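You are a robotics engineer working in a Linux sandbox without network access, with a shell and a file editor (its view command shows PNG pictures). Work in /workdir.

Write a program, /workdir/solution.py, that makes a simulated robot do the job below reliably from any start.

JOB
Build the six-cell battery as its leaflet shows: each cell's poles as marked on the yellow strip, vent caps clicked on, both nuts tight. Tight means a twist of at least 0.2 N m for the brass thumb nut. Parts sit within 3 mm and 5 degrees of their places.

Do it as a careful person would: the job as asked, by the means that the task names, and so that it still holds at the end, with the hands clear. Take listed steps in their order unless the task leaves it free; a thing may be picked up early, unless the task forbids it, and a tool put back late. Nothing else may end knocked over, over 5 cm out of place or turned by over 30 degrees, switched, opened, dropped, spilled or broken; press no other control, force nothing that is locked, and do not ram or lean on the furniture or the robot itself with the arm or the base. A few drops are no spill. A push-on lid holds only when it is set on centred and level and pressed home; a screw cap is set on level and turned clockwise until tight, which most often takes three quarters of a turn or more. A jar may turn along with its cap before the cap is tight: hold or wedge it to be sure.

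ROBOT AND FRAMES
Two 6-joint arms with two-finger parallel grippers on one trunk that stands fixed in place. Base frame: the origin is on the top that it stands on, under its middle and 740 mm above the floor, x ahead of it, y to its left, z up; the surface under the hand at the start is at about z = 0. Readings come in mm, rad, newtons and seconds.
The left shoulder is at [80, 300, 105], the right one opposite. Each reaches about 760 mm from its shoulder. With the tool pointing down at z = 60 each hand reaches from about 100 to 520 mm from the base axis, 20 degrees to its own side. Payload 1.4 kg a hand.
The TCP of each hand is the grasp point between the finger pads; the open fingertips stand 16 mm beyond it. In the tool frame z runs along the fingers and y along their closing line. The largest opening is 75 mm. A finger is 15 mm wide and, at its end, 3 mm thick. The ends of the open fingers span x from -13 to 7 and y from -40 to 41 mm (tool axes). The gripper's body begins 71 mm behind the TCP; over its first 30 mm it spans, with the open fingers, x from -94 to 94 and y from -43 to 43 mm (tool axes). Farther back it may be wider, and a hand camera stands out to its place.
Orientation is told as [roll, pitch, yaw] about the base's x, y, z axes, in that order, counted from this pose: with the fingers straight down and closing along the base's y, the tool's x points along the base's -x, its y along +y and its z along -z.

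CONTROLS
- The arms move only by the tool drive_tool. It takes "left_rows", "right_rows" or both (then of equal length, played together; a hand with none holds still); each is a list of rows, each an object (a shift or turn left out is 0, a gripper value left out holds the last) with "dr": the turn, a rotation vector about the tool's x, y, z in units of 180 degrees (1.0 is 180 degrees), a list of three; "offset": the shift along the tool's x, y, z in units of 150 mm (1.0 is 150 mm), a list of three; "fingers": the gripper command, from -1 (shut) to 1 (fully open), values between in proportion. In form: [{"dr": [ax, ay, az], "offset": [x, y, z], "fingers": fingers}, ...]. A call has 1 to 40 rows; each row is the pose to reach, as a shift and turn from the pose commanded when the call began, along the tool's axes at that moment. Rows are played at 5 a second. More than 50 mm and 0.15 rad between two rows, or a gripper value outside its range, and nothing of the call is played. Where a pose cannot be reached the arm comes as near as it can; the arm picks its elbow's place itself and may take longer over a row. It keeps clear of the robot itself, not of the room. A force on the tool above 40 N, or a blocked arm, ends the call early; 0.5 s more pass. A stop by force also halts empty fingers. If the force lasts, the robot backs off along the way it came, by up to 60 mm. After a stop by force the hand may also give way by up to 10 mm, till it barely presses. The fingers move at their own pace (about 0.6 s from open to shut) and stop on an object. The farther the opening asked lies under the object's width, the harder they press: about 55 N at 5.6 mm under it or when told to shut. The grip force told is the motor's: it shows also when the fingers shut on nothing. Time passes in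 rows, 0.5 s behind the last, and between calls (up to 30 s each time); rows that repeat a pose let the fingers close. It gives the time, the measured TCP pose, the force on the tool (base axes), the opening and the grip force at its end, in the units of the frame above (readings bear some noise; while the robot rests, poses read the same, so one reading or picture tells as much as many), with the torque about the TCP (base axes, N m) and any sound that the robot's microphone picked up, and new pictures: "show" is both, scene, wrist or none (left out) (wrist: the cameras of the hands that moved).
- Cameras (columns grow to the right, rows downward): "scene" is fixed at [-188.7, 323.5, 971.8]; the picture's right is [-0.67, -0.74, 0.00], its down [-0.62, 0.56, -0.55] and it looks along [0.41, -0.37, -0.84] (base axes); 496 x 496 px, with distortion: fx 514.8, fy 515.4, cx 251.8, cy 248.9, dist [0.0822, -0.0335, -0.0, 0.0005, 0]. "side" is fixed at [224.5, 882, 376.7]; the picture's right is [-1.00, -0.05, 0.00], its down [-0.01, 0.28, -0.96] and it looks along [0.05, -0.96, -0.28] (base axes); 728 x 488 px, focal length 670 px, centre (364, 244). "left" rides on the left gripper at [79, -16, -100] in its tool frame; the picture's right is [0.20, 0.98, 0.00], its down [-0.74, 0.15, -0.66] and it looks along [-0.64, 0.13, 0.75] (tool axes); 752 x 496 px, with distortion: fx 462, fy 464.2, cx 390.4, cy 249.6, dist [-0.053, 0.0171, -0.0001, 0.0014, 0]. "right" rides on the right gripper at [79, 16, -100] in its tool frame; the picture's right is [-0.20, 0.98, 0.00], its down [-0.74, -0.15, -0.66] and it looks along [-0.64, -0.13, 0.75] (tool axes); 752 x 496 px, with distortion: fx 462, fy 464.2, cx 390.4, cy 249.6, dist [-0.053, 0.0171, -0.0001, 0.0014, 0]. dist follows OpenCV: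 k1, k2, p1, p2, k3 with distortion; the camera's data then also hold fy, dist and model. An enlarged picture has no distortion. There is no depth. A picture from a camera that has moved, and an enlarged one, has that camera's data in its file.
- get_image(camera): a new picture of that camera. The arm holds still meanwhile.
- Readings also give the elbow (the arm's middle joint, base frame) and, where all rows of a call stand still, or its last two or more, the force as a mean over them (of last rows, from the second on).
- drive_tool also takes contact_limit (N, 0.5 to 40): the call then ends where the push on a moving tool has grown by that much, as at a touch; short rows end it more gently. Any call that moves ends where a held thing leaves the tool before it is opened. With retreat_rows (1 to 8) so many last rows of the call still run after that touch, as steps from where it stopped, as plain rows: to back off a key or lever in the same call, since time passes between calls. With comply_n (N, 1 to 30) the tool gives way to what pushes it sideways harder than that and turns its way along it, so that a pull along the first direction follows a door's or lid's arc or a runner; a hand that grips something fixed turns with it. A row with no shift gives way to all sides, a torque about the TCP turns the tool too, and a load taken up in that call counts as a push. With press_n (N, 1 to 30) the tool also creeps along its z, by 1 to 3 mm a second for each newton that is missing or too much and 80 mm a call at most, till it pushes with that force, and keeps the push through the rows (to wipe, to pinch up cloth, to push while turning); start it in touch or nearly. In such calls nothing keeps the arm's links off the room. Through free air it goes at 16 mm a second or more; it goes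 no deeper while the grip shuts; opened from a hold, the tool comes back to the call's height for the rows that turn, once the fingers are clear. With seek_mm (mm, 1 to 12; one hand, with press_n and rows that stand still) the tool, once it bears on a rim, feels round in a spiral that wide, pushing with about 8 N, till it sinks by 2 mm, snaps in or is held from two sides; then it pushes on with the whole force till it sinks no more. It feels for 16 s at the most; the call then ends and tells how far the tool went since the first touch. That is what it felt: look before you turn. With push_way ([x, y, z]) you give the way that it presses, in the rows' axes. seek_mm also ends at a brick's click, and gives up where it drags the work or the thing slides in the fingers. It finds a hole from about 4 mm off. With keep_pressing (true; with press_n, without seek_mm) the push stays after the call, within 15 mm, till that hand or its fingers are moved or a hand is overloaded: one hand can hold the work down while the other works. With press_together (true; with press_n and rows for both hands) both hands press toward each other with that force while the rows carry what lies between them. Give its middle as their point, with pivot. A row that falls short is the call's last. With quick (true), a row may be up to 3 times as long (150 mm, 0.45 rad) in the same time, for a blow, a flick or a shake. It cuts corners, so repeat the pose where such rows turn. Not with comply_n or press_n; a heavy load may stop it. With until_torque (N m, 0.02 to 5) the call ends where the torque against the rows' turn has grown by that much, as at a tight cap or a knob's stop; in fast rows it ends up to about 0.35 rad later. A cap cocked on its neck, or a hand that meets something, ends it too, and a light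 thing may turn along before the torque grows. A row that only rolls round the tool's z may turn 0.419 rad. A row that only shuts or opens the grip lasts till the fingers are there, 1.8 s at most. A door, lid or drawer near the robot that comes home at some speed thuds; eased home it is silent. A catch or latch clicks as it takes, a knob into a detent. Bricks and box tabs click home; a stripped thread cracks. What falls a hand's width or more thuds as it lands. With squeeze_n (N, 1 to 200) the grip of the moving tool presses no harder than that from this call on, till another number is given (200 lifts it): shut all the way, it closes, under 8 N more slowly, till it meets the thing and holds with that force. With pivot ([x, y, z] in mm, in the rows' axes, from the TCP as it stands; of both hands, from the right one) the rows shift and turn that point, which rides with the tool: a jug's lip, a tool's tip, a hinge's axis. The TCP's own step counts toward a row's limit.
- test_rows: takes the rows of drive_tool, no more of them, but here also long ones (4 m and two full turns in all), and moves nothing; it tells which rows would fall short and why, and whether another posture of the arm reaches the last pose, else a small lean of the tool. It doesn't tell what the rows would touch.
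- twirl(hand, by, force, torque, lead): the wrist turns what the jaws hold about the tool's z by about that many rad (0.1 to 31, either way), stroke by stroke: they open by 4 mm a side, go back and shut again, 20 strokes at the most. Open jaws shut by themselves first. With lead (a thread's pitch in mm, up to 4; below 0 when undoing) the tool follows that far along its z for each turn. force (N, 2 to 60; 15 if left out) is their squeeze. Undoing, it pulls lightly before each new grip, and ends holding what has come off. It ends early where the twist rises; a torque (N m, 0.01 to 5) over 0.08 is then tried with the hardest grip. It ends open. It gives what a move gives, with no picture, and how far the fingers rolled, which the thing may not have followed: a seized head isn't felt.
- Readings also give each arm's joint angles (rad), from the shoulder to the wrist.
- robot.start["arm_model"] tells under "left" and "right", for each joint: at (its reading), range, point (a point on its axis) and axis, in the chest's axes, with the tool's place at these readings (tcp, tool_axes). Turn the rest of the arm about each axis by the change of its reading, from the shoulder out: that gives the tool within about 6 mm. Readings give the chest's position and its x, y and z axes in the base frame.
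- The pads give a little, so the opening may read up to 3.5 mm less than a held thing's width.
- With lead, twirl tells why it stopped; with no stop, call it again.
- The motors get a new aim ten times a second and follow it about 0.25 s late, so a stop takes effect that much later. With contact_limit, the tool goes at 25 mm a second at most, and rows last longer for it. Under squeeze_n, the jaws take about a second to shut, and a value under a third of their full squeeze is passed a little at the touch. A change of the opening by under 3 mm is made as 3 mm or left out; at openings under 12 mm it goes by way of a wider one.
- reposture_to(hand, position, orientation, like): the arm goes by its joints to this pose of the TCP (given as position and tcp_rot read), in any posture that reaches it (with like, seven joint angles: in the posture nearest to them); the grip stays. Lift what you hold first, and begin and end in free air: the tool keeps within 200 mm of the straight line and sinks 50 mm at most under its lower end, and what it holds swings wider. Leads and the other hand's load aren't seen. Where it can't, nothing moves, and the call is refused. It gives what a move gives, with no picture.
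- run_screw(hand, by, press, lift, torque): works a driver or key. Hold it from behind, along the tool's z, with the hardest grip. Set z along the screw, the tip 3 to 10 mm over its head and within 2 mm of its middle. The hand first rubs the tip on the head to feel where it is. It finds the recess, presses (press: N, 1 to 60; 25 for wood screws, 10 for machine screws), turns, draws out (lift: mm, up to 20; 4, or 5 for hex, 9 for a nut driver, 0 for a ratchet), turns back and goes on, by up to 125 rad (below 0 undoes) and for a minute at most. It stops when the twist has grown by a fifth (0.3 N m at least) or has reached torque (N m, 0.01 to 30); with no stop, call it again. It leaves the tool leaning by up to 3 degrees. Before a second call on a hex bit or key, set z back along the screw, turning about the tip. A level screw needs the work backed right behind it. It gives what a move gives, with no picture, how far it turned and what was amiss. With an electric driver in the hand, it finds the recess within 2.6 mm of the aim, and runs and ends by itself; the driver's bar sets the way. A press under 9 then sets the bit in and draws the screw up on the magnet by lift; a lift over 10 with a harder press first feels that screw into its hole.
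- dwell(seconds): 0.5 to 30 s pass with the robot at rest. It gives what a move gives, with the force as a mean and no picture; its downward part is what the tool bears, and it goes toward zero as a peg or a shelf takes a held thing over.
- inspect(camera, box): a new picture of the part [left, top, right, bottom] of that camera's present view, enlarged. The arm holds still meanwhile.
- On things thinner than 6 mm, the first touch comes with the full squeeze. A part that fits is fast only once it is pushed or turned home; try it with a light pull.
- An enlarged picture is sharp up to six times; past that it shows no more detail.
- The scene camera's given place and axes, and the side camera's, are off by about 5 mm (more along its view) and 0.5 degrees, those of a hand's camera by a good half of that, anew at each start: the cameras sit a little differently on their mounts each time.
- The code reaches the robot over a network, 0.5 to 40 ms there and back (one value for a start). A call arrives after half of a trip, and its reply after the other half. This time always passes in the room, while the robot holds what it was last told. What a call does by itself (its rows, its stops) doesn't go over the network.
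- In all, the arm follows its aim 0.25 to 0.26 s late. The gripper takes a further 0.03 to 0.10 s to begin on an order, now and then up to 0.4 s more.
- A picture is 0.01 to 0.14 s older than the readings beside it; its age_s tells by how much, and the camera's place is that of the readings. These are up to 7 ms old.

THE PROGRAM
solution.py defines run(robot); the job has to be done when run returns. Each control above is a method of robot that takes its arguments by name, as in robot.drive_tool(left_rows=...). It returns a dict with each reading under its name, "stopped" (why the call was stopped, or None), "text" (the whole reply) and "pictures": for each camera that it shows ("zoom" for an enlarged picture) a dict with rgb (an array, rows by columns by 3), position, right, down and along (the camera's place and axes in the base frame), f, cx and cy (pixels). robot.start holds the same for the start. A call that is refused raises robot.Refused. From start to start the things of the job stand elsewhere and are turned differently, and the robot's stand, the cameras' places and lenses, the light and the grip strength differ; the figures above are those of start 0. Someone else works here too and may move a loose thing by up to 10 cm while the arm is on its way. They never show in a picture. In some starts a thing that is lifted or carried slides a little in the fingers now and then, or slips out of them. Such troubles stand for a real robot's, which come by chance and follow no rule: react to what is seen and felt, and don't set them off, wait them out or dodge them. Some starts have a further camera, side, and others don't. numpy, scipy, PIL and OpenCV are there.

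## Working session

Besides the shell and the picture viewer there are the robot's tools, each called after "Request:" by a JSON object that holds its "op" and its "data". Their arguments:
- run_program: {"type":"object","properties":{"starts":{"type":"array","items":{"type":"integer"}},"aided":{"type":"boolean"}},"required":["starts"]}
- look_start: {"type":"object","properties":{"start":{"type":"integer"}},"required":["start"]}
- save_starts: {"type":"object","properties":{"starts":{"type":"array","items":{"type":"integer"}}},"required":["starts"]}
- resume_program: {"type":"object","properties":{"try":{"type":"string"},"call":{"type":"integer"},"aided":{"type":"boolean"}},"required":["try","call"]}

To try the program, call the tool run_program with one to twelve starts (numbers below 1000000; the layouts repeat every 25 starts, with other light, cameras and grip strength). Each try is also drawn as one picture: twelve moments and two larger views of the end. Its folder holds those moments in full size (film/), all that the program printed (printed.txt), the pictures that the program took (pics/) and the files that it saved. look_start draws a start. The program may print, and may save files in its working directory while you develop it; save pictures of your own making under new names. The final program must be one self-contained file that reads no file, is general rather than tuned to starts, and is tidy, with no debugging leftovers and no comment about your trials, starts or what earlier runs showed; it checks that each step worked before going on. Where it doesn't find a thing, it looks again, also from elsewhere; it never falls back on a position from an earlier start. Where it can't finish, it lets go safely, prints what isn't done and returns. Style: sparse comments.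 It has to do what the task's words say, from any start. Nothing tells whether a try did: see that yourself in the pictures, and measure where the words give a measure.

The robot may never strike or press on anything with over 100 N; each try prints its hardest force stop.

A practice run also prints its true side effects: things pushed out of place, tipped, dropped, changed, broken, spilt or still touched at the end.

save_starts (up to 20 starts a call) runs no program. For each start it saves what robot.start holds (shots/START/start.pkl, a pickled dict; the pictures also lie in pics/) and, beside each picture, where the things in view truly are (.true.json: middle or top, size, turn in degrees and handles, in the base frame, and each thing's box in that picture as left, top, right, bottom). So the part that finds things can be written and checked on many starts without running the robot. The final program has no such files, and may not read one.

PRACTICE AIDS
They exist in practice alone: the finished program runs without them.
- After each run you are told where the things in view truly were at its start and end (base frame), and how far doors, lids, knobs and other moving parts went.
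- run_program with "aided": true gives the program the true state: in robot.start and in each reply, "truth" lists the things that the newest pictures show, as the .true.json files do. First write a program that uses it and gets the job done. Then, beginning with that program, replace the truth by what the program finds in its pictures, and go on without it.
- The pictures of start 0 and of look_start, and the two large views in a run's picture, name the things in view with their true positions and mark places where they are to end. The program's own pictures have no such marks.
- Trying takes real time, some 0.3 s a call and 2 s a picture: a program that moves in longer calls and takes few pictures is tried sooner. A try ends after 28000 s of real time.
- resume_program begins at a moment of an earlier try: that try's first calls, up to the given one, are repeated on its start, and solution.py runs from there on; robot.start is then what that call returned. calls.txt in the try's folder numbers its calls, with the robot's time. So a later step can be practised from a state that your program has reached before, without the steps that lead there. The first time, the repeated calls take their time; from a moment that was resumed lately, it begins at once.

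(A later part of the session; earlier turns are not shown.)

```bash
cd /workdir && cat src/50_arm.py src/70_space.py
```

```text
# ---------------------------------------------------------------- one arm

PARK = np.array([0, -0.9, 2.1, 1.3, 0, 0])


class Arm:
    """Where an arm truly is, as learnt from pictures, and how far its joints trail their commands."""
    STIFF = np.array([80, 80, 80, 10, 10, 10]) * 1000.0
    SLACK = spread(0.5, 0.15)
    MIDDLE = np.array([0, 0.2, 1.3, 1.1, 0, 0])
    FOOT = np.array([[-99, -199, -50, 40, 105, 57.0]])

    def __init__(self, belief, start, name):
        self.name, self.side = name, 1 if name == 'left' else -1
        self.chain = Chain(start['arm_model'][name], start['chest position'])
        self.stand = Frame(belief, pose(self.chain.base), spread((8, 8, 3), (0.7, 0.7, 0.3)))
        self.bend = Numbers(belief, np.diag(np.r_[0.008, 0.008, 0.008, 0.04, 0.04, 0.05, [0.004] * 6] ** 2))
        self.tip = Frame(belief, np.eye(4), spread((0.4, 0.4, 1), 0.15))
        self.slack = Frame(belief, np.eye(4), self.SLACK)
        self.mount = Frame(belief, camera_mount(self.side), spread(2.6, 0.25))
        self.body = hand_balls(self.side)
        self.band = np.array([6, 15, 14, 13, 11, 10]) * 1e-3
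        self.bias = np.zeros(6)
        self.q, self.held, self.opening, self.gripped, self.adrift = None, None, 75.0, 0.0, False
        self.read(start)
        self.first, self.aimed, self.rest, self.perched, self.refused = self.q, self.q.copy(), PARK, [PARK], []

    def read(self, reply):
        get = lambda key: reply[f'{self.name}_{key}']
        roll, pitch, yaw = get('tcp_rot')
        q = self.chain.solve(pose(get('position'), spin(2, yaw) @ spin(1, pitch) @ spin(0, roll) @ DOWN))[0]
        rough = self.chain.joints(get('joint angles'))
        q = q if abs(q - rough).max() < 0.02 else rough
        if self.q is not None and abs(q - self.q).max() > 2e-4:
            keep = np.exp(-norm(q - self.q) / 0.6 - 0.15)
            self.slack.fade(keep)
            self.slack.T = nudge(keep * nudge_of(self.slack.T))
            self.slack.loosen((1 - keep ** 2) * self.SLACK)
        self.q, self.width = q, get('grip_width')
        self.posture = dict(hand=self.name, position=get('position'), orientation=get('tcp_rot'), like=get('joint angles'))
        self.force, self.torque = np.array(get('wrist_force')), np.array(get('wrist_torque'))

    def bent(self, q):
        return self.bend.value[:6] + self.bend.value[6:] * (q - self.MIDDLE)

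    def links(self, q):
        points, T = self.chain.links(q + self.bent(q))
        stand = self.stand.T @ pose(-self.chain.base)
        return move(stand, points), stand @ T @ self.tip.T @ self.slack.T

    def where(self, q=None):
        return self.links(self.q if q is None else q)[1]

    def solve(self, T):
        q, room = self.chain.solve(pose(self.chain.base) @ inv(self.stand.T) @ T @ inv(self.tip.T @ self.slack.T))
        inside = self.chain.room(q)
        q = q - self.bent(q)
        return q, np.minimum(self.chain.room(q), np.where(room < inside, room, 9))

    def guess(self):
        q = self.q + self.bent(self.q)
        J = self.chain.jacobian(q)
        joints = Guess(self.chain.tool(q), np.c_[J, J * (self.q - self.MIDDLE)] @ self.bend.A)
        return self.stand.guess() @ pose(-self.chain.base) @ joints @ self.tip.guess() @ self.slack.guess()

    def camera(self):
        return self.guess() @ self.mount.guess()

    def balls(self, q, opening, as_read=False):
        """Balls that fill the hand and then the arm, for each row of joint angles: middles and radii."""
        q = np.atleast_2d(q)
        points, T = (self.chain if as_read else self).links(q)
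        hand = np.vstack([FINGER_BALLS, FINGER_BALLS * (1, -1, 1, 1), self.body])
        spreading = np.repeat([Y, -Y, 0 * Y], [len(FINGER_BALLS), len(FINGER_BALLS), len(self.body)], 0)
        shoulder, elbow, wrist, knuckle = points[:, :, None]
        ahead = lambda a: (spin(2, q[:, 0]) @ spin(1, a) @ -X)[:, None]
        crank, motor = elbow + 60 * ahead(q[:, 1] + q[:, 2]), ahead(q[:, 1:4].sum(1))
        t = np.linspace(0, 1, 6)[:, None]
        parts = [carry(T, hand[:, :3] + np.reshape(opening, (-1, 1, 1)) / 2 * spreading), knuckle + 62 * motor,
                 (2 * knuckle + wrist) / 3 + 35 * motor, crank + t * (wrist - crank), shoulder + t * (elbow - shoulder)]
        return np.concatenate(parts, 1), np.r_[hand[:, 3], 39, 40, 46, 40, 38, 38, 38, 43, 45, 38, 35, 35, 38, 44]

    def own_gaps(self, q, P, r):
        """Gaps (mm) from these balls to the upper arm, the base plate and the camera's pole.

        The robot guards them by its readings, so they count both as the arm truly stands and as it reads."""
        def gaps(P):
            hand, shoulder, upper = P[:, :-14], P[:, -6, None], (P[:, -1] - P[:, -6])[:, None]
            t = np.clip(((hand - shoulder) * upper).sum(-1) / Chain.UPPER ** 2, 0, 1)
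            arm = norm(hand - shoulder - t[..., None] * upper) - np.interp(t, (0, 0.6, 1), (50, 30, 41))
            foot = box_gaps(abs(hand - self.chain.base * (1, 1, 0)).reshape(-1, 3), self.FOOT).reshape(arm.shape)
            return np.minimum((np.minimum(arm, foot) - core[:-14]).min(1), (pole_gaps(P) - core).min(1) - 2)

        core = r * np.where((r > 12.5) & (np.arange(len(r)) < len(r) - 14), 0.6, 1)
        found = gaps(P) - 1
        if (close := found < 45).any():
            found[close] = np.minimum(found[close], gaps(self.balls(q[close], 35, True)[0]) - 6)
        return np.min([found] + [100 * norm(q - refused) - 10 for refused in self.refused], 0)

    def fell_short(self, C):
        """Notes which of these rows the robot will have refused for its own body's sake."""
        gaps = self.own_gaps(C, *self.balls(C, self.width))
        self.refused += [C[gaps.argmin()]] * bool(gaps.min() < 12)

    def strain(self, q, force, point=np.zeros(3)):
        """How far the commands must lead the joints for a force (N, base axes) at a point of the tool."""
        local = self.chain.tool(q)[:3, :3].T @ force
        return self.chain.jacobian(q).T @ np.r_[local, np.cross(point, local)] / self.STIFF

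    def sag(self, q):
        if self.held is None:
            return self.bias
        return self.bias + self.strain(q, Z * WEIGHT[self.held.kind], move(self.held.T, self.held.shape.middle))

    def commands(self, Q):
        """Commands that lead a run of joint angles by each joint's friction."""
        lead, rows = np.clip(self.aimed - self.q - self.sag(self.q), -self.band, self.band), []
        for before, q in zip([self.q, *Q], Q):
            lead = np.clip(lead + 4 * (q - before), -self.band, self.band)
            rows.append(q + self.sag(q) + lead)
        return np.array(rows)

    def learn_friction(self, moved):
        way = np.sign(moved) * (abs(moved) > 0.003)
        miss = np.clip(self.aimed - self.q - self.sag(self.q) - way * self.band, -0.012, 0.012) * abs(way)
        self.bias = self.bias + 0.3 * miss
        self.band = np.clip(self.band + 0.12 * way * miss, 0.003, 0.03)
        self.adrift |= abs(self.bias).max() > 0.022

    def rows(self, C):
        here = inv(self.chain.tool(self.aimed))
        steps = [nudge_of(here @ T) for T in self.chain.tool(C)]
        fingers = float(np.clip(self.opening / 37.5 - 1, -1, 1))
        return [dict(offset=(s[:3] / 150).tolist(), dr=(s[3:] / np.pi).tolist(), fingers=fingers) for s in steps]

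    def lengths(self, Q):
        """The way along rows of joint angles, counted in rows at full speed."""
        T = self.chain.tool(Q)
        cos = (np.einsum('nij,nij->n', T[1:, :3, :3], T[:-1, :3, :3]) - 1) / 2
        mm, rad = norm(np.diff(T[:, :3, 3], axis=0)), np.arccos(np.clip(cos, -1, 1))
        return np.r_[0, np.cumsum(np.maximum.reduce([mm / 42, rad / 0.13, abs(np.diff(Q, axis=0)).max(1) / 0.17]))]

    def dense(self, Q, step):
        Q = np.vstack([np.linspace(a, b, 6, endpoint=False) for a, b in zip(Q, Q[1:])] + [Q[-1]])
        s = self.lengths(Q)
        return between(np.linspace(0, s[-1], 2 + int(s[-1] / step)), s, Q)

    def paced(self, Q, speed):
        """A path from here, cut into rows, gentle at both ends."""
        Q = self.dense(np.vstack([self.q, Q]), 0.05)
        s = self.lengths(Q)
        for n in range(2, 999):
            steps = np.minimum(np.minimum(0.3 * np.arange(1, n + 1), 0.1 * 1.8 ** np.arange(n)[::-1]), speed)
            if steps.sum() >= s[-1]:
                return between(np.cumsum(steps) * s[-1] / steps.sum(), s, Q)

    def playable(self, C):
        """Commands with rows put in where a step is too long."""
        C = np.vstack([self.aimed, C])
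        while (long := np.nonzero(np.diff(self.lengths(C)) > 1.1)[0]).size:
            C = np.insert(C, long + 1, (C[long] + C[long + 1]) / 2, 0)
        return C[1:]

    def levelled(self, Q):
        """A path with the wrist turned so that the held part stays as upright as at its ends."""
        v = spin(2, Q[:, 5]) @ (DOWN @ self.held.T[:3, 2])
        pitch = np.pi - np.arctan2(v[:, 0], norm(v[:, 1:])) - Q[:, 1] - Q[:, 2]
        level = np.clip(np.c_[pitch, np.arctan2(v[:, 1], v[:, 2])], self.chain.low[3:5] + 0.05, self.chain.high[3:5] - 0.05)
        ends = (Q[:, 3:5] - level)[[0, -1]]
        return np.c_[Q[:, :3], level + np.linspace(*ends, len(Q)), Q[:, 5]]

    def column(self, parts, grasps, rises):
        """Joint angles that hold parts at heights over their poses, leaning outward as little as reach demands.

        Close to the arm's base the line bends outward. Returns the angles and the leans (inf: out of reach), by part and height."""
        T = np.repeat((parts @ grasps)[:, None], len(rises), 1)
        away = (parts[:, None, :3, 3] - self.chain.base) * (1, 1, 0)
        straight = np.where(grasps[..., 2, 3:] > 50, 42, 21)
        lift = np.outer(rises, Z) + unit(away) * np.clip(1.5 * (rises - straight), 0, np.maximum(130 - norm(away), 0))[..., None]
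        T[..., :3, 3] += lift
        pivot = parts[:, None, :3, 3] + lift
        out = T[..., :3, 3] - T[..., :3, :3] @ self.chain.TIP - self.chain.base
        facing = spin(2, np.arctan2(out[..., 1], out[..., 0]))
        Q, leans = np.zeros(T.shape[:2] + (6,)), np.full(T.shape[:2], np.inf)
        for angle in np.r_[0:12:1.5, 12:50:3] * DEG:
            left = np.isinf(leans)
            if left.any():
                R, Tl = facing[left] @ turn(-Y * angle) @ facing[left].swapaxes(1, 2), T[left]
                Tl[:, :3, 3] -= pivot[left]
                Tl[:, :3] = R @ Tl[:, :3]
                Tl[:, :3, 3] += pivot[left]
                Q[left], room = self.solve(Tl)
                leans[left] = np.where(room > 0.035, angle, np.inf)
        return Q, leans


# ---------------------------------------------------------------- keeping clear

class Trouble(Exception):
    """A step went wrong; the job can go on from a fresh look."""


class Space:
    FAR, MARGINS, UPRIGHT = 40.0, (18, 13, 10, 8, 5), 26 * DEG

    def __init__(self, world, arms):
        self.world, self.arms = world, arms
        Q = np.random.default_rng(1).uniform((-2.2, -0.9, 0.6, 0.3, -0.5, -1.9), (2.2, 0.8, 2.3, 1.45, 0.5, 1.9), (20000, 6))
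        T = arms[0].chain.tool(Q)
        lowest = carry(T, np.array([(0, 0, 16), (105, 0, -100), (-90, 0, -60)]))[..., 2].min(1)
        self.perches = Q[(lowest > 165) & (T[:, 2, 3] < 380) & (T[:, 2, 2] < -0.45) & ((T @ camera_mount(1))[:, 2, 2] < -0.55)]

    def gaps(self, arm, Q, opening, load=None, skip=None):
        """Gaps (mm) to the room and to each part, by row of joint angles. load: carried points in the tool's frame."""
        Q = np.atleast_2d(Q)
        P, r = arm.balls(Q, opening)
        hand, big = len(r) - 14, np.nonzero(r[:-14] > 12.5)[0]
        found = [arm.own_gaps(Q, P, r)]
        r = r + 4 * (r > 12.5)
        if load is not None:
            load = carry(arm.where(Q), load)
            P, r = np.concatenate([P, load], 1), np.r_[r, np.zeros(load.shape[1])]
            found = [np.minimum(found[0], pole_gaps(load).min(1) - 8)]
        floor = self.world.floor
        walls = np.minimum(P[..., :2] - floor.lo, floor.hi - P[..., :2]).min(-1) - 8
        clutter = np.maximum(floor.at(floor.apart, P), P[..., 2] - floor.at(floor.height, P) + 99 * (floor.at(floor.height, P) == 0))
        found += [(a - r).min(1) for a in (P[..., 2] + 5 * (r < 5), walls, clutter)]

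        def near(lo, hi, Pl, measure):
            gap = np.full(P.shape[:2], self.FAR)
            close = (np.maximum(lo - Pl, Pl - hi).max(-1) < r + self.FAR)
            if close.any():
                gap[close] = measure(Pl[close]) - np.broadcast_to(r, close.shape)[close]
            found.append(gap.min(1))

        other = self.arms[arm is self.arms[0]]
        middles, radii = other.balls(other.rest, other.opening)
        big = np.r_[0, len(FINGER_BALLS), big, hand:hand + 14]
        middles, radii = middles[0, big], radii[big] + 15
        near(middles.min(0) - 60, middles.max(0) + 60, P, lambda Pl: (norm(Pl[:, None] - middles) - radii).min(1))
        lo, hi = P.min((0, 1)) - 90, P.max((0, 1)) + 90
        for thing in self.world.things:
            T, shape = thing.where(), thing.shape
            middle, doubt = move(T, shape.middle), 7 * (thing.kind == 'leaflet')
            if thing is not skip and thing is not arm.held and np.maximum(lo - middle, middle - hi).max() < shape.size:
                near(shape.lo - doubt, shape.hi + doubt, move(inv(T), P), lambda Pl: box_gaps(Pl, shape.hull) - doubt)
        return np.minimum(np.array(found).T, self.FAR)

    def route(self, arm, goal):
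        """A path of joint angles to the goal, high where it can be, and the speed that its clearance allows."""
        load = arm.held and move(arm.held.T, arm.held.shape.skin)
        opening = max(arm.opening, arm.width)
        wet = arm.held and arm.held.kind == 'cell' and max(lean(arm.where(q) @ arm.held.T) for q in (arm.q, goal)) < 40 * DEG
        ends = self.gaps(arm, np.array([arm.q, goal]), opening, load).min(1) - 1.5
        lowest = np.array([(0, 0, 16)]) if load is None else load
        rng, cruise = np.random.default_rng(2), 20 + (POST_TOP if self.world.all('carrier') else STUD_TOP)

        def lifted(q, back, fold):
            return np.clip(q + (0, -back, fold, -0.5 * fold, 0, 0), arm.chain.low + 0.05, arm.chain.high - 0.05)

        def raised(q, mm):
            away = (arm.where(q)[:3, 3] - arm.chain.base) * (1, 1, 0)
            up, room = arm.solve(pose(mm * Z + unit(away) * np.clip(150 - norm(away), 0, mm)) @ arm.where(q))
            return up if room > 0.03 and abs(up - q).max() < 0.8 else q

        def rated(nodes):
            Q = arm.dense(np.array([arm.q, *nodes, goal]), 0.3)
            Q = arm.levelled(Q) if wet else Q
            T, s = arm.where(Q), arm.lengths(Q)
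            low = np.maximum(cruise - carry(T, lowest)[..., 2].min(1), 0)
            tipped = np.arccos(np.clip(T[:, 2, :3] @ arm.held.T[:3, 2], -1, 1)) if wet else 0 * s
            if tipped.max() > max(self.UPRIGHT, tipped[0] + 0.01, tipped[-1] + 0.01) or arm.chain.room(Q).min() < min(0.01, arm.chain.room(arm.q)):
                return np.inf, Q, s
            return s[-1] + 20 * tipped.max() + 0.003 * low[1:] @ norm(np.diff(T[:, :2, 3], axis=0)), Q, s

        lifts = [(0.08, 0), (0.18, 0), (0.3, 0), (0.3, 0.25), (0.5, 0.3), (0.8, 0.7)]
        plain = [[]] + [[lifted(arm.q, *a), lifted(goal, *a)] for a in lifts]
        plain += [[lifted(q, *a)] for a in lifts for q in (arm.q, goal, (arm.q + goal) / 2)]
        for a, b in ((raised(arm.q, mm), raised(goal, mm)) for mm in (35, 80)):
            plain += [[a, lifted(a, *lift), lifted(b, *lift), b] for lift in ((0, 0), (0.15, 0), (0.3, 0.25))]
        ways, gaps = [], {}
        for batch, margin in enumerate(self.MARGINS):
            drawn = [[lifted(arm.q, *rng.uniform(0, 0.25 * batch, 2) * (1, 0.6)) + rng.normal(0, 0.03 * batch, 6),
                      lifted((arm.q + goal) / 2, *rng.uniform(0, 0.3 * batch, 2)) + rng.normal(0, 0.1 * batch, 6),
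                      lifted(goal, *rng.uniform(0, 0.25 * batch, 2) * (1, 0.6)) + rng.normal(0, 0.03 * batch, 6)] for _ in range(35)]
            ways += [way for way in map(rated, drawn if batch else plain) if way[0] < np.inf]
            for _, Q, s in sorted(ways, key=lambda way: way[0]):
                if id(Q) not in gaps:
                    gaps[id(Q)] = self.gaps(arm, Q, opening, load).min(1)
                if (gaps[id(Q)] >= np.minimum(np.minimum(ends[0] + 0.4 * margin * s, ends[1] + 0.4 * margin * (s[-1] - s)), margin)).all():
                    return Q, margin / self.MARGINS[0]
        raise Trouble(f'no free way for the {arm.name} arm')

    def vantages(self, arm, frame, points, weights, facing=None):
        """High postures from which the hand's camera shows these points well, best first, each with what it shows."""
        Q = self.perches[(arm.chain.room(self.perches) > 0.05) & (norm(self.perches[:, None] - arm.perched).min(1) > 0.7)]
        eyes = arm.where(Q) @ arm.mount.T
        rays = points - eyes[:, None, :3, 3]
        P, far = rays @ eyes[:, :3, :3], norm(rays)
        shows = (P[..., 2] > 80) & (frame.at(frame.clear, frame.pixels(P) * 1.08 - 0.08 * frame.centre) > 0) & (far < 640)
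        worth = shows * np.minimum(1, (330 / far) ** 1.5)
        if facing is not None:
            worth *= np.clip(-(rays * facing).sum(-1) / far, 0, 0.7)
        worth = worth @ weights * (1 - 0.04 * abs(Q - arm.q).max(1))
        order = np.argsort(-worth)[:150]
        order = order[(self.gaps(arm, Q[order], arm.opening).min(1) > 35) & (worth[order] > 0)]
        return [(worth[i], Q[i], shows[i]) for i in order[:4]]
```

```bash
cd /workdir && cat src/80_rig.py; cat dev/hooks.py dev/ed.py dev/mk.sh dev/sum.sh
```

```text
# ---------------------------------------------------------------- moving and looking

class Rig:
    JOINT_SETS = (np.arange(1, 64)[:, None] >> np.arange(6)) & 1
    LANDING, LEAST = np.array([2, 2.5, 2.5, 2.5, 2.5, 2.5]) * 1e-3, 0.003

    def __init__(self, robot):
        self.robot, self.belief, self.heard = robot, Belief(), ''
        self.arms = [Arm(self.belief, robot.start, name) for name in ('left', 'right')]
        self.world = World(self.belief)
        self.space = Space(self.world, self.arms)
        self.frames = {name: View(robot.start['pictures'][name]) for name in ('scene', 'left', 'right')}
        for view in self.frames.values():
            view.level(None, view.clear)
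        self.woods = {name: view.wood for name, view in self.frames.items()}
        self.scene = Frame(self.belief, self.frames['scene'].given, spread((6, 6, 10), 0.7))

    def drive(self, arm, C, **options):
        C, self.heard = arm.playable(C), ''
        for rows in np.array_split(C, 1 + (len(C) - 1) // 40):
            try:
                reply = self.robot.drive_tool(**{arm.name + '_rows': arm.rows(rows)}, **options)
            except self.robot.Refused as refusal:
                raise Trouble(f'a move was refused: {refusal}')
            arm.aimed, self.heard = rows[-1], self.heard + reply['text']
            for each in self.arms:
                each.read(reply)
                if reply['stopped']:
                    each.aimed = each.q.copy()
            if 'out of reach' in reply['text'] or 'block' in (reply['stopped'] or ''):
                arm.fell_short(rows)
            if reply['stopped']:
                raise Trouble(f'the {arm.name} arm was stopped: {reply["stopped"]}')
            if 'out of reach' in reply['text']:
                arm.aimed, arm.adrift = arm.q + arm.sag(arm.q), True
                raise Trouble(f'the {arm.name} arm fell short of its aim')
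        if arm.held and arm.width < arm.gripped - 4:
            raise Trouble(f'the {arm.held.kind} left the fingers')

    def rebase(self, arm):
        """Rows count from the commanded pose. Where that is in doubt, commands the present one anew."""
        if arm.adrift and self.space.gaps(arm, arm.q, arm.width).min() > 8 and arm.solve(arm.where())[1] > 0.04:
            try:
                reply = self.robot.reposture_to(**arm.posture)
            except self.robot.Refused:
                return
            arm.aimed, arm.bias, arm.adrift = arm.q.copy(), np.zeros(6), False
            arm.read(reply)

    def glide(self, arm, Q, speed=1.0, free=True):
        Q = arm.paced(Q, speed)
        self.drive(arm, arm.commands(np.vstack([Q, Q[-1]])))
        if free:
            arm.learn_friction(Q[-1] - Q[max(len(Q) - 4, 0)])

    def travel(self, arm, goal, speed=1.0, then=np.zeros((0, 6))):
        other = self.arms[arm is self.arms[0]]
        if abs(other.q - other.rest).max() > 0.1:
            rest, arm.rest = arm.rest, arm.q
            try:
                self.travel(other, other.rest)
            finally:
                arm.rest = rest
        self.rebase(arm)
        Q, allowed = self.space.route(arm, goal)
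        self.glide(arm, np.vstack([Q, then]), min(speed, allowed))

    def shut(self, arm, squeeze=200):
        arm.opening = 0.0
        self.drive(arm, [arm.aimed] * (2 + int(arm.width / 25) + 2 * (squeeze < 200)), squeeze_n=squeeze)

    def release(self, arm, opening):
        """Takes all strain off the joints and opens the fingers, no wider than there is room for."""
        self.drive(arm, [arm.q + arm.sag(arm.q)])
        arm.opening = min(opening, 75)
        for _ in range(2):
            self.drive(arm, [arm.aimed] * 2)
            if arm.width > arm.opening - 2:
                return
        arm.opening = arm.width - 0.3
        self.drive(arm, [arm.aimed] * 2)

    def settle(self, arm, goal, point, within, tries=12):
        """Brings a point of the tool to its goal. Joints stick and slip, so as few of them move as will do."""
        push = np.zeros(6)
        for left in range(tries, -1, -1):
            T, q = arm.where(), arm.q
            miss = np.r_[move(goal, point) - move(T, point), turn_of(goal @ inv(T))] / within
            if norm(miss) < 1 + 0.6 * (1 - left / max(tries, 1)) or not left:
                return norm(miss) < 1.6
            J = adjoint(pose(-T[:3, :3] @ point, T[:3, :3])) @ arm.chain.jacobian(q) / within[:, None]
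            Js = J * self.JOINT_SETS[:, None]
            steps = np.linalg.solve(Js.swapaxes(1, 2) @ Js + 30 * np.eye(6), (miss @ Js)[..., None])[..., 0]
            steps = np.sign(steps) * np.maximum(abs(steps), self.LEAST) * self.JOINT_SETS
            steps = np.clip(steps, np.minimum(arm.chain.low + 0.02 - q, 0), np.maximum(arm.chain.high - 0.02 - q, 0))
            step = steps[np.argmin(norm(miss - steps @ J.T) ** 2 + self.JOINT_SETS @ (norm(J.T) * self.LANDING) ** 2)]
            way, rest = np.sign(step), q + arm.sag(q)
            aim = np.where(way, rest + step + way * (arm.band + push), (rest + arm.aimed) / 2)
            aim = np.clip(aim, arm.chain.low + 0.002, arm.chain.high - 0.002)
            self.drive(arm, [aim + way * np.clip(0.009 - abs(step), 0, 1), aim])
            stuck = (way != 0) & (abs(arm.q - q) < 0.0015)
            push = np.where(stuck, push + 0.003, push * (way == 0))
            arm.learn_friction((arm.q - q) * abs(way))

    def picture(self, arm=None, box=None, fingers=False):
        """A view through that arm's camera, or the scene camera, with the robot taken out."""
        name = arm.name if arm else 'scene'
        reply = self.robot.inspect(camera=name, box=box) if box else self.robot.get_image(camera=name)
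        view, eye = View(reply['pictures']['zoom' if box else name], not arm), arm.camera().T if arm else self.scene.T
        if arm and not fingers:
            self.hide_hand(view, arm)
        self.hide_robot(view, eye, arm)
        view.level(self.woods[name], self.world.unhidden(view, eye))
        if not box:
            self.woods[name] = view.wood
        return view

    def hide_robot(self, view, eye, but=None):
        for arm in self.arms:
            if arm is not but:
                P, r = arm.balls(arm.q, arm.width)
                view.hide_balls(move(inv(eye), P[0]), r + 3 + 7 * (r > 12.5))
        view.hide_balls(move(inv(eye), POLE_BALLS[:, :3]), POLE_BALLS[:, 3] + 5)

    def hide_hand(self, view, arm):
        view.hide(np.array([(x, y, 100) for x in (-200, 200) for y in (35.5, 200)], float))
        for side in (-1, 1):
            for piece in FINGER_PIECES:
                view.hide(move(inv(arm.mount.T), (piece + (0, arm.width / 2, 0)) * (1, side, 1)), 3)

    def anchor(self):
        """Pictures only tell how things stand to each other. This ties them to the base frame, by where the hands began."""
        hands = np.array([(arm.where(arm.first)[:2, 3], arm.chain.tool(arm.first)[:2, 3]) for arm in self.arms])
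        believed, read = (flat(*middle, np.arctan2(-x, y)) for middle, (x, y) in zip(hands.mean(0), hands[0] - hands[1]))
        for frame in [self.scene] + [arm.stand for arm in self.arms] + [t for t in self.world.things if t.holder is None]:
            frame.T = read @ inv(believed) @ frame.T

    def take_in(self, view, camera, wanted=(), most=7, seek=True):
        """Updates the world by one picture, and returns the parts that fitted."""
        world = self.world
        good, gone = world.see(view, camera, most, wanted)
        self.anchor()
        for thing in gone:
            if thing.holder is None and thing.kind != 'leaflet':
                world.forget(thing)
        for thing in wanted[:1]:
            if seek and thing in world.loose(getattr(thing, 'kind', None)) and thing.shape.size < 50 and world.upset(thing.middle()):
                world.rethink(view, camera, thing)
        if seek:
            kinds = [kind for kind in COUNT if kind in world.missing() or (COUNT[kind] > 1 and world.loose(kind))]
            good += world.find(view, camera, kinds)
            world.floor.take(view, camera().T, world.unhidden(view, camera().T))
            for carrier in world.all('carrier'):
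                if carrier.fit:
                    world.read_strip(view, camera().T, carrier)
        return good

    def look(self, arm, *wanted, most=7, seek=True):
        return self.take_in(self.picture(arm), arm.camera, wanted, most, seek)

    def overlook(self, points, *wanted, detail=1.15, seek=True):
        """Looks at these points through the scene camera, in enlarged parts of about that many pixels a millimetre."""
        frame, good = self.frames['scene'], []
        frame.clear[2:-2, 2:-2] = 1
        self.hide_robot(frame, self.scene.T)
        P = move(inv(self.scene.T), points)
        uv = frame.pixels(P)
        left = frame.at(frame.clear, uv) > 0
        while left.sum() > len(points) // 100:
            half = frame.size / 2 * min(1, frame.focal[0] / np.median(P[left, 2]) / detail)
            middles = np.clip(np.r_[uv[left][::1 + left.sum() // 300], [uv[left].mean(0)]][::-1], half, frame.size - half)
            inside = (abs(uv - middles[:, None]) < half - 0.1 * half * (abs(middles[:, None] - frame.size / 2) < frame.size / 2 - half - 1)).all(-1) & left
            best = inside.sum(1).argmax()
            if not inside[best].any():
                break
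            view = self.picture(box=[int(v) for v in np.r_[middles[best] - half, middles[best] + half]])
            good += self.take_in(view, self.scene.guess, wanted, 30, seek)
            left &= ~inside[best]
        return good

    def view_from_above(self, arms, points, weights, facing=None, wanted=()):
        """Takes the best free hand over these points for a look; returns which of them it was to show."""
        options = [(worth * (1 - 0.15 * (abs(arm.q - arm.rest).max() < 0.1)), arm, q, shows) for arm in arms if not arm.held
                   for worth, q, shows in self.space.vantages(arm, self.frames[arm.name], points, weights, facing)]
        for _, arm, q, shows in sorted(options, key=lambda option: -option[0]):
            try:
                self.space.route(arm, q)
            except Trouble:
                continue
            arm.opening = 40.0
            self.travel(arm, q)
            arm.perched = [q, *arm.perched[:8]]
            self.look(arm, *wanted, most=10)
            return shows
        return np.ones(len(points), bool)

    def wake(self):
        """Lifts both hands clear, and finds how their cameras sit by the fingers in view."""
        for arm in self.arms:
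            up = np.clip(arm.chain.solve(pose(25 * Z) @ arm.chain.tool(arm.q))[0], arm.chain.low + 0.03, arm.chain.high - 0.03)
            self.glide(arm, [up, np.r_[up[0], -0.1, 1.45, 1.3, 0, up[5]]])
            for opening, q in ((62.0, np.r_[0, -0.3, 1.6, 1.3, 0, 0]), (40.0, PARK)):
                arm.opening = opening
                self.glide(arm, [q])
                view, guess, blur = self.picture(arm, fingers=True), arm.mount.guess().inv(), spread(0.1, 0.05)
                view.clear[412:] = 0
                fit = Fit(view, finger_shape(arm.width), guess.T, self.belief.cov(guess) + blur)
                if fit.score > 0.55:
                    self.belief.learn(guess, fit.pull, fit.info, blur)
            self.hide_hand(view, arm)
            self.frames[arm.name] = view

    def table(self):
        """Which squares of the table could hold a part."""
        floor = self.world.floor
        reach = np.min([norm(floor.grid[..., :2] - arm.chain.base[:2]) for arm in self.arms], 0)
        return floor.inside(-90) & (reach < 680) & (floor.grid[..., 0] > -50) & (floor.grid[..., 1] < 620)

    def explore(self, done, looks=16):
        """Looks about, from above and through the scene camera, till done() holds."""
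        world, floor = self.world, self.world.floor
        tried = np.ones(floor.votes.shape)
        for n in range(looks):
            if done():
                return True
            tall = int('cell' in world.missing() and not world.upsets)
            if n == 6:
                world.upsets += [(middle, 1000) for middle, _ in world.upsets[-1:]]
            apart = np.min([norm(floor.grid - t.where()[:3, 3]) for t in world.shown() if t.kind != 'leaflet'] + [200 + 0 * tried], 0)
            weights = self.table() * tried * np.exp(-1.2 * floor.searched[tall] - np.maximum(apart - 100, 0) / 40)
            weights *= np.where((floor.votes < 0) & (floor.apart < 15), 0.2, 1) * np.where(floor.inside(0), 1, 0.3)
            for middle, _ in world.upsets[-3:]:
                weights += 3 * self.table() * tried ** 2 * np.exp(-(norm(floor.grid[..., :2] - middle) / 110) ** 2)
            for thing in world.shown():
                weights[floor.near(thing, 12)] = 0
            some = np.zeros(tried.shape, bool)
            some[n % 3::3, n // 3 % 3::3] = True
            some &= weights >= max(np.sort(weights[some])[-250], 1e-9)
            shown = np.zeros(some.shape, np.uint8)
            shown[some] = self.view_from_above(self.arms, floor.grid[some] + (10, LID)[tall] * Z, weights[some])
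            tried *= np.where(cv2.dilate(shown, np.ones((3, 3))), 0.5, 1)
            if n % 5 == 2 and not done():
                self.overlook(floor.grid[self.table() & (apart < 190) & ((floor.searched[tall] < 1) | (n > 2))])
        return done()

    def survey(self):
        world = self.world
        self.wake()
        self.take_in(self.picture(), self.scene.guess)
        self.overlook(world.floor.grid[self.table()])
        for arm in self.arms:
            seen = {}
            for _ in range(3):
                marks = [(t, move(t.where(), (x, 0, 20))) for t in world.shown() if t.kind != 'leaflet'
                         for x in ((-130, -45, 45, 130) if t.kind == 'carrier' else [0])]
                if marks:
                    weights = np.array([(2 if t.kind in ('cell', 'carrier') else 1) * 0.5 ** seen.get(t, 0) for t, _ in marks])
                    self.view_from_above([arm], np.array([p for _, p in marks]), weights)
                    seen = {t: seen.get(t, 0) + (t.fit is not None) for t in world.shown()}
        self.explore(lambda: not {'carrier', 'cell'} & set(world.missing()))


# ======== dev hooks
import pickle, time, os, traceback, gzip
np.set_printoptions(precision=2, suppress=True, linewidth=200)
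import sys, types, builtins
_m=types.ModuleType('sol'); sys.modules['sol']=_m
for _k,_v in list(globals().items()):
    if isinstance(_v,type) and _v.__module__==__name__: _v.__module__='sol'; setattr(_m,_k,_v)
_f=open('log.txt','w')
def print(*a,**k):
    builtins.print(*a,file=_f,flush=True,**k)
    if str(a[0]).startswith('Trying'): D.troubles+=1
    if str(a[0]).startswith(('Not done','The battery')): builtins.print(str(a[0])[:120])
class D: troubles=0; patience=9; most=1900; n=0; t=0; pics=0; save=True; truth=None; verbose=True; t0=time.time(); log=[]; tints=[]
def canvas(v):
    im=np.clip(v.rgb[:,:,::-1],0,255).astype(np.uint8).copy(); im[v.clear==0]=im[v.clear==0]//2+np.uint8([40,0,40]); return im
def draw(im,v,fit,txt):
    if not hasattr(fit,'line'): return
    uv=v.pixels(move(fit.T,fit.line.P))
    for p,h in zip(uv,fit.hit): cv2.circle(im,tuple(int(x) for x in np.round(p*16)),13,(0,255,0) if h>.5 else (255,0,255),-1,cv2.LINE_AA,4)
    cv2.putText(im,txt,tuple(int(x) for x in uv.mean(0)+[10,-10]),0,.5,(255,255,0) if fit.good else (0,0,255),1,cv2.LINE_AA)
class Spy:
    def __init__(s,r): s.r=r; s.start=r.start; s.Refused=r.Refused
    def __getattr__(s,k):
        f=getattr(s.r,k)
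        def g(**kw):
            r=f(**kw); D.n+=1; D.t=r.get('time_s',D.t); D.last=r
            if r.get('truth'): D.truth=r['truth']
            if r.get('stopped'): print('   STOP',D.n,r['stopped'])
            for l in r['text'].split('\n'):
                if 'sound' in l.lower() or 'heard' in l.lower(): print('   SOUND',D.n,l[:150])
            return r
        return g
def wrapm(cls,name):
    def deco(f):
        old=getattr(cls,name); setattr(cls,name,lambda s,*a,**k:f(old,s,*a,**k))
    return deco
FITS={}
@wrapm(World,'fit')
def _(old,s,view,camera,thing,*a):
    f=old(s,view,camera,thing,*a)
    if hasattr(f,'line') and not view.fixed and f.hit.mean()>.6 and f.count>20 and norm(f.T[:3,3])<260:
        uv,n,_=f.line.project(view,f.T); k=np.nonzero(f.hit>.7)[0][::3]; D.tints.append(np.c_[f.line.inner[k],tint(view.at(view.rgb,(uv-2.5*n)[k]))].astype(np.float16))
    if thing not in FITS or f.score>FITS[thing].score or f.good: FITS[thing]=f
    return f
@wrapm(World,'forget')
def _(old,s,t): print('   forget',t.kind,t.where()[:3,3]); return old(s,t)
@wrapm(World,'enter')
def _(old,s,t): print('   found',t.kind,t.middle()[:2].round(),'z %.0f up'%t.middle()[2],t.where()[2,:3],'%.2f'%t.fit.score,'call',D.n); return old(s,t)
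@wrapm(Rig,'take_in')
def _(old,s,view,*a,**k):
    FITS.clear(); r=old(s,view,*a,**k)
    if D.save:
        im=canvas(view)
        for t,f in FITS.items(): draw(im,view,f,'%s %.2f'%(t.kind[:3],f.score))
        cv2.putText(im,str(D.n),(5,20),0,.7,(255,255,255),2); cv2.imwrite('v%04d.jpg'%D.n,im,[1,80])
    if D.verbose: print('   look',D.n,'S' if view.fixed else 'W',' '.join('%s%s%.0f'%(t.kind[:3],'=' if f.good else '!',100*f.score) for t,f in FITS.items()))
    return r
@wrapm(Rig,'drive')
def _(old,s,arm,C,**k):
    q,c=arm.q.copy(),arm.aimed.copy(); b=(arm.band.copy(),arm.sag(arm.q).copy())
    try: return old(s,arm,C,**k)
    finally: D.log.append(dict(n=D.n,t=D.t,arm=arm.name,q0=q,c0=c,C=np.array(C)[-4:],rows=len(C),q=arm.q.copy(),band=b[0],sag=b[1],F=arm.force,Tq=arm.torque,w=arm.width,held=arm.held and arm.held.kind))
@wrapm(Rig,'settle')
def _(old,s,arm,goal,point,within,*a,**k):
    e=lambda:np.r_[move(goal,point)-move(arm.where(),point),turn_of(goal@inv(arm.where()))/DEG]; e0=e(); n=D.n; r=old(s,arm,goal,point,within,*a,**k)
    if D.verbose: print('   settle',n,D.n-n,e0.round(1),'->',e().round(1),r)
    return r
def dump(obj,name):
    rig=getattr(obj,'rig',obj); r=rig.robot; rig.robot=None
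    for v in rig.frames.values(): v.rgb=v.code=None
    try: pickle.dump((obj,D.n),gzip.open(name,"wb",1))
    finally: rig.robot=r
def save_world(rig,robot):
    W=rig.world
    pickle.dump(robot.start.get('truth'),open('truth.pkl','wb'))
    pickle.dump(dict(things=[(t.kind,t.where()) for t in W.shown()],floor=W.floor.__dict__,strip=W.strip,marks=W.marks,arms=[dict(stand=a.stand.T,bend=a.bend.value,mount=a.mount.T) for a in rig.arms]),open('world.pkl','wb'))
def tell(cls,name,fmt):
    @wrapm(cls,name)
    def _(old,s,*a,**k):
        t=time.process_time(); n=D.n
        r=old(s,*a,**k); x=fmt(s,r,*a)
        if x is not None: print('  %s %d-%d %.1fs'%(name,n,D.n,time.process_time()-t),x)
        return r
def tiltof(T): return np.degrees(np.arcsin(np.clip(-T[2,0],-1,1)))
tell(Planner,'choose',lambda s,r,*a:'none' if r[0]==np.inf else 'cost %.1f %s %s at %s -> %s'%(r[0],r[1].name,r[2].kind,r[2].where()[:2,3].round(),[(p.name,*p.where()[:2,3].round().tolist(),round(lean(p.T)/DEG)) if p.holder is None else p.name for p in r[3]]))
tell(Job,'hold',lambda s,r,arm,p:'w %.1f q %s'%(arm.width,arm.q))
tell(Job,'take',lambda s,r,arm,p,l:'w %.1f in hand %s %s'%(arm.width,p.T[:3,3],p.T[:3,2]))
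tell(Job,'insert',lambda s,r,arm,p,pl,seat:'%s %s off %s rel %s F %s q %s'%(pl.name,r,np.array(s.offset(p,seat())),p.where()[:3,3]-seat()[:3,3],arm.force,arm.q))
tell(Job,'check',lambda s,r,arm,p,pl,t:'%s off %s rel %s'%(pl.name,np.array(s.offset(p,pl.where()@t)),(inv(pl.where())@p.where())[:3,3]))
tell(Space,'route',lambda s,r,*a:'margin %.0f'%(r[1]*18) if r[1]<1 else None)
@wrapm(Job,'advance')
def _(old,s):
    if D.n>D.most or D.troubles>D.patience: raise SystemError('too long')
    dump(s,'job%04d.pkl'%D.n); print('ADVANCE',D.n,'t=%.0f'%D.t,'cpu=%.0f'%time.process_time(),'done',sum(bool(p.part) for l in s.steps for p in l),'things',len(s.world.things)); return old(s)
def resumed(robot,path):
    job,D.n=pickle.load(gzip.open(path)); job.rig.robot=Spy(robot)
    for t in job.world.things: t.shape=SHAPES[t.kind]; t.__dict__.setdefault('misses',0); t.__dict__.setdefault('sightings',5)
    for a in job.rig.arms: a.__dict__.setdefault('adrift',False); a.__dict__.setdefault('refused',[])
    job.world.__dict__.setdefault('upsets',[]); job.__dict__.setdefault('doubt',False); job.__dict__.setdefault('whole',set(FALLEN)); job.planner.__dict__.setdefault('barred',[]); job.planner.__dict__.setdefault('askew',False)
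    for l in job.steps:
        for p in l: p.__dict__.setdefault('rest',p.T)
    for i,t in list(enumerate(job.world.things))[::-1]:
        if t.holder is None and any(o.kind==t.kind and norm(o.middle()-t.middle())<8 for o in job.world.things[:i]): job.world.things.remove(t); t.drop()
    want=[float(l.split()[1]) for l in open(os.path.dirname(path)+'/calls.txt') if l.split()[0]==str(D.n)][0]; D.t=robot.start['time_s']
    if abs(want-D.t)>.25: raise SystemError('replay diverged %.1f %.1f'%(want,D.t))
    for a in job.rig.arms: a.read(robot.start)
    return job
def play(job):
    try:
        try: job.build()
        except Trouble as e: print('Giving up:',e); builtins.print('Giving up:',e)
        job.finish()
    except Exception as e: print(traceback.format_exc()); builtins.print(repr(e))
    print('END',D.n,D.t,'real %.0f'%(time.time()-D.t0)); finish(job)
TQ=[]
@wrapm(Job,'torque')
def _(old,s,*a):
    r=old(s,*a); TQ.append(r); return r
def _w(s,r,arm,nut,*a):
    t=np.array(TQ); TQ.clear(); return 'torque %.2f h %.2f %s'%(r,nut.T[2,3]-NUT_SEAT,(100*t).round().astype(int))
tell(Job,'wring',_w)
tell(Planner,'stroke',lambda s,r,*a:'%s %d deg tilt %.0f'%(r[0].name,5*len(r[1])-5,tiltof(r[1][0])))
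@wrapm(Job,'screw')
def _(old,s,p,l):
    dump(s,'job%04d.pkl'%D.n); print('SCREW',p.name,l,D.n,D.t); return old(s,p,l)
@wrapm(Job,'recover')
def _(old,s):
    dump(s,'job%04d.pkl'%D.n); print('RECOVER',D.n,D.t,[(a.name,a.where()[:3,3].round(),a.width) for a in s.rig.arms if abs(a.q-a.rest).max()>.1]); return old(s)
def finish(job):
    pickle.dump(D.log,open('log.pkl','wb')); dump(job,'end.pkl')
    if D.tints: np.save('tints.npy',np.vstack(D.tints))
@wrapm(Job,'watch')
def _(old,s,arm,part,place):
    r=old(s,arm,part,place)
    if place.holder and part.kind in ('cover','nut'):
        b=place.base().guess(); c=s.belief.cov((b@(inv(b.T)@part.where())).inv()@part.guess()); d=np.sqrt(np.diag(c)); n=nudge_of(inv(place.where())@part.where())
        print('   watch',r,'sd',d[:3],d[3:]/DEG,'rel',n[:3],n[3:]/DEG)
    return r
def sub(f,a,b,n=1):
    f='/workdir/'+f; s=open(f).read(); assert a in s,(f,a); open(f,'w').write(s.replace(a,b,n))
def cut(f,a,b,new=''):
    f='/workdir/'+f; s=open(f).read(); i=s.index(a); j=len(s) if b is None else s.index(b,i+1); open(f,'w').write(s[:i]+new+s[j:])
#!/bin/bash
# mk.sh [extra dev files]: builds solution.py
cd /workdir; cat src/*.py > solution.py; for f in "$@"; do cat dev/$f.py >> solution.py; done; python3 -m py_compile solution.py && wc -l solution.py
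#!/bin/bash
for d in /workdir/runs/$1; do echo "== $(basename $d)"; grep -h "Trying\|Giving\|STOP\|Not done\|The battery\|^END\|Error\|RECOVER\|insert.* False\|heard: [^s]\|not back" $d/log.txt | cut -c1-${2:-170}; done
```

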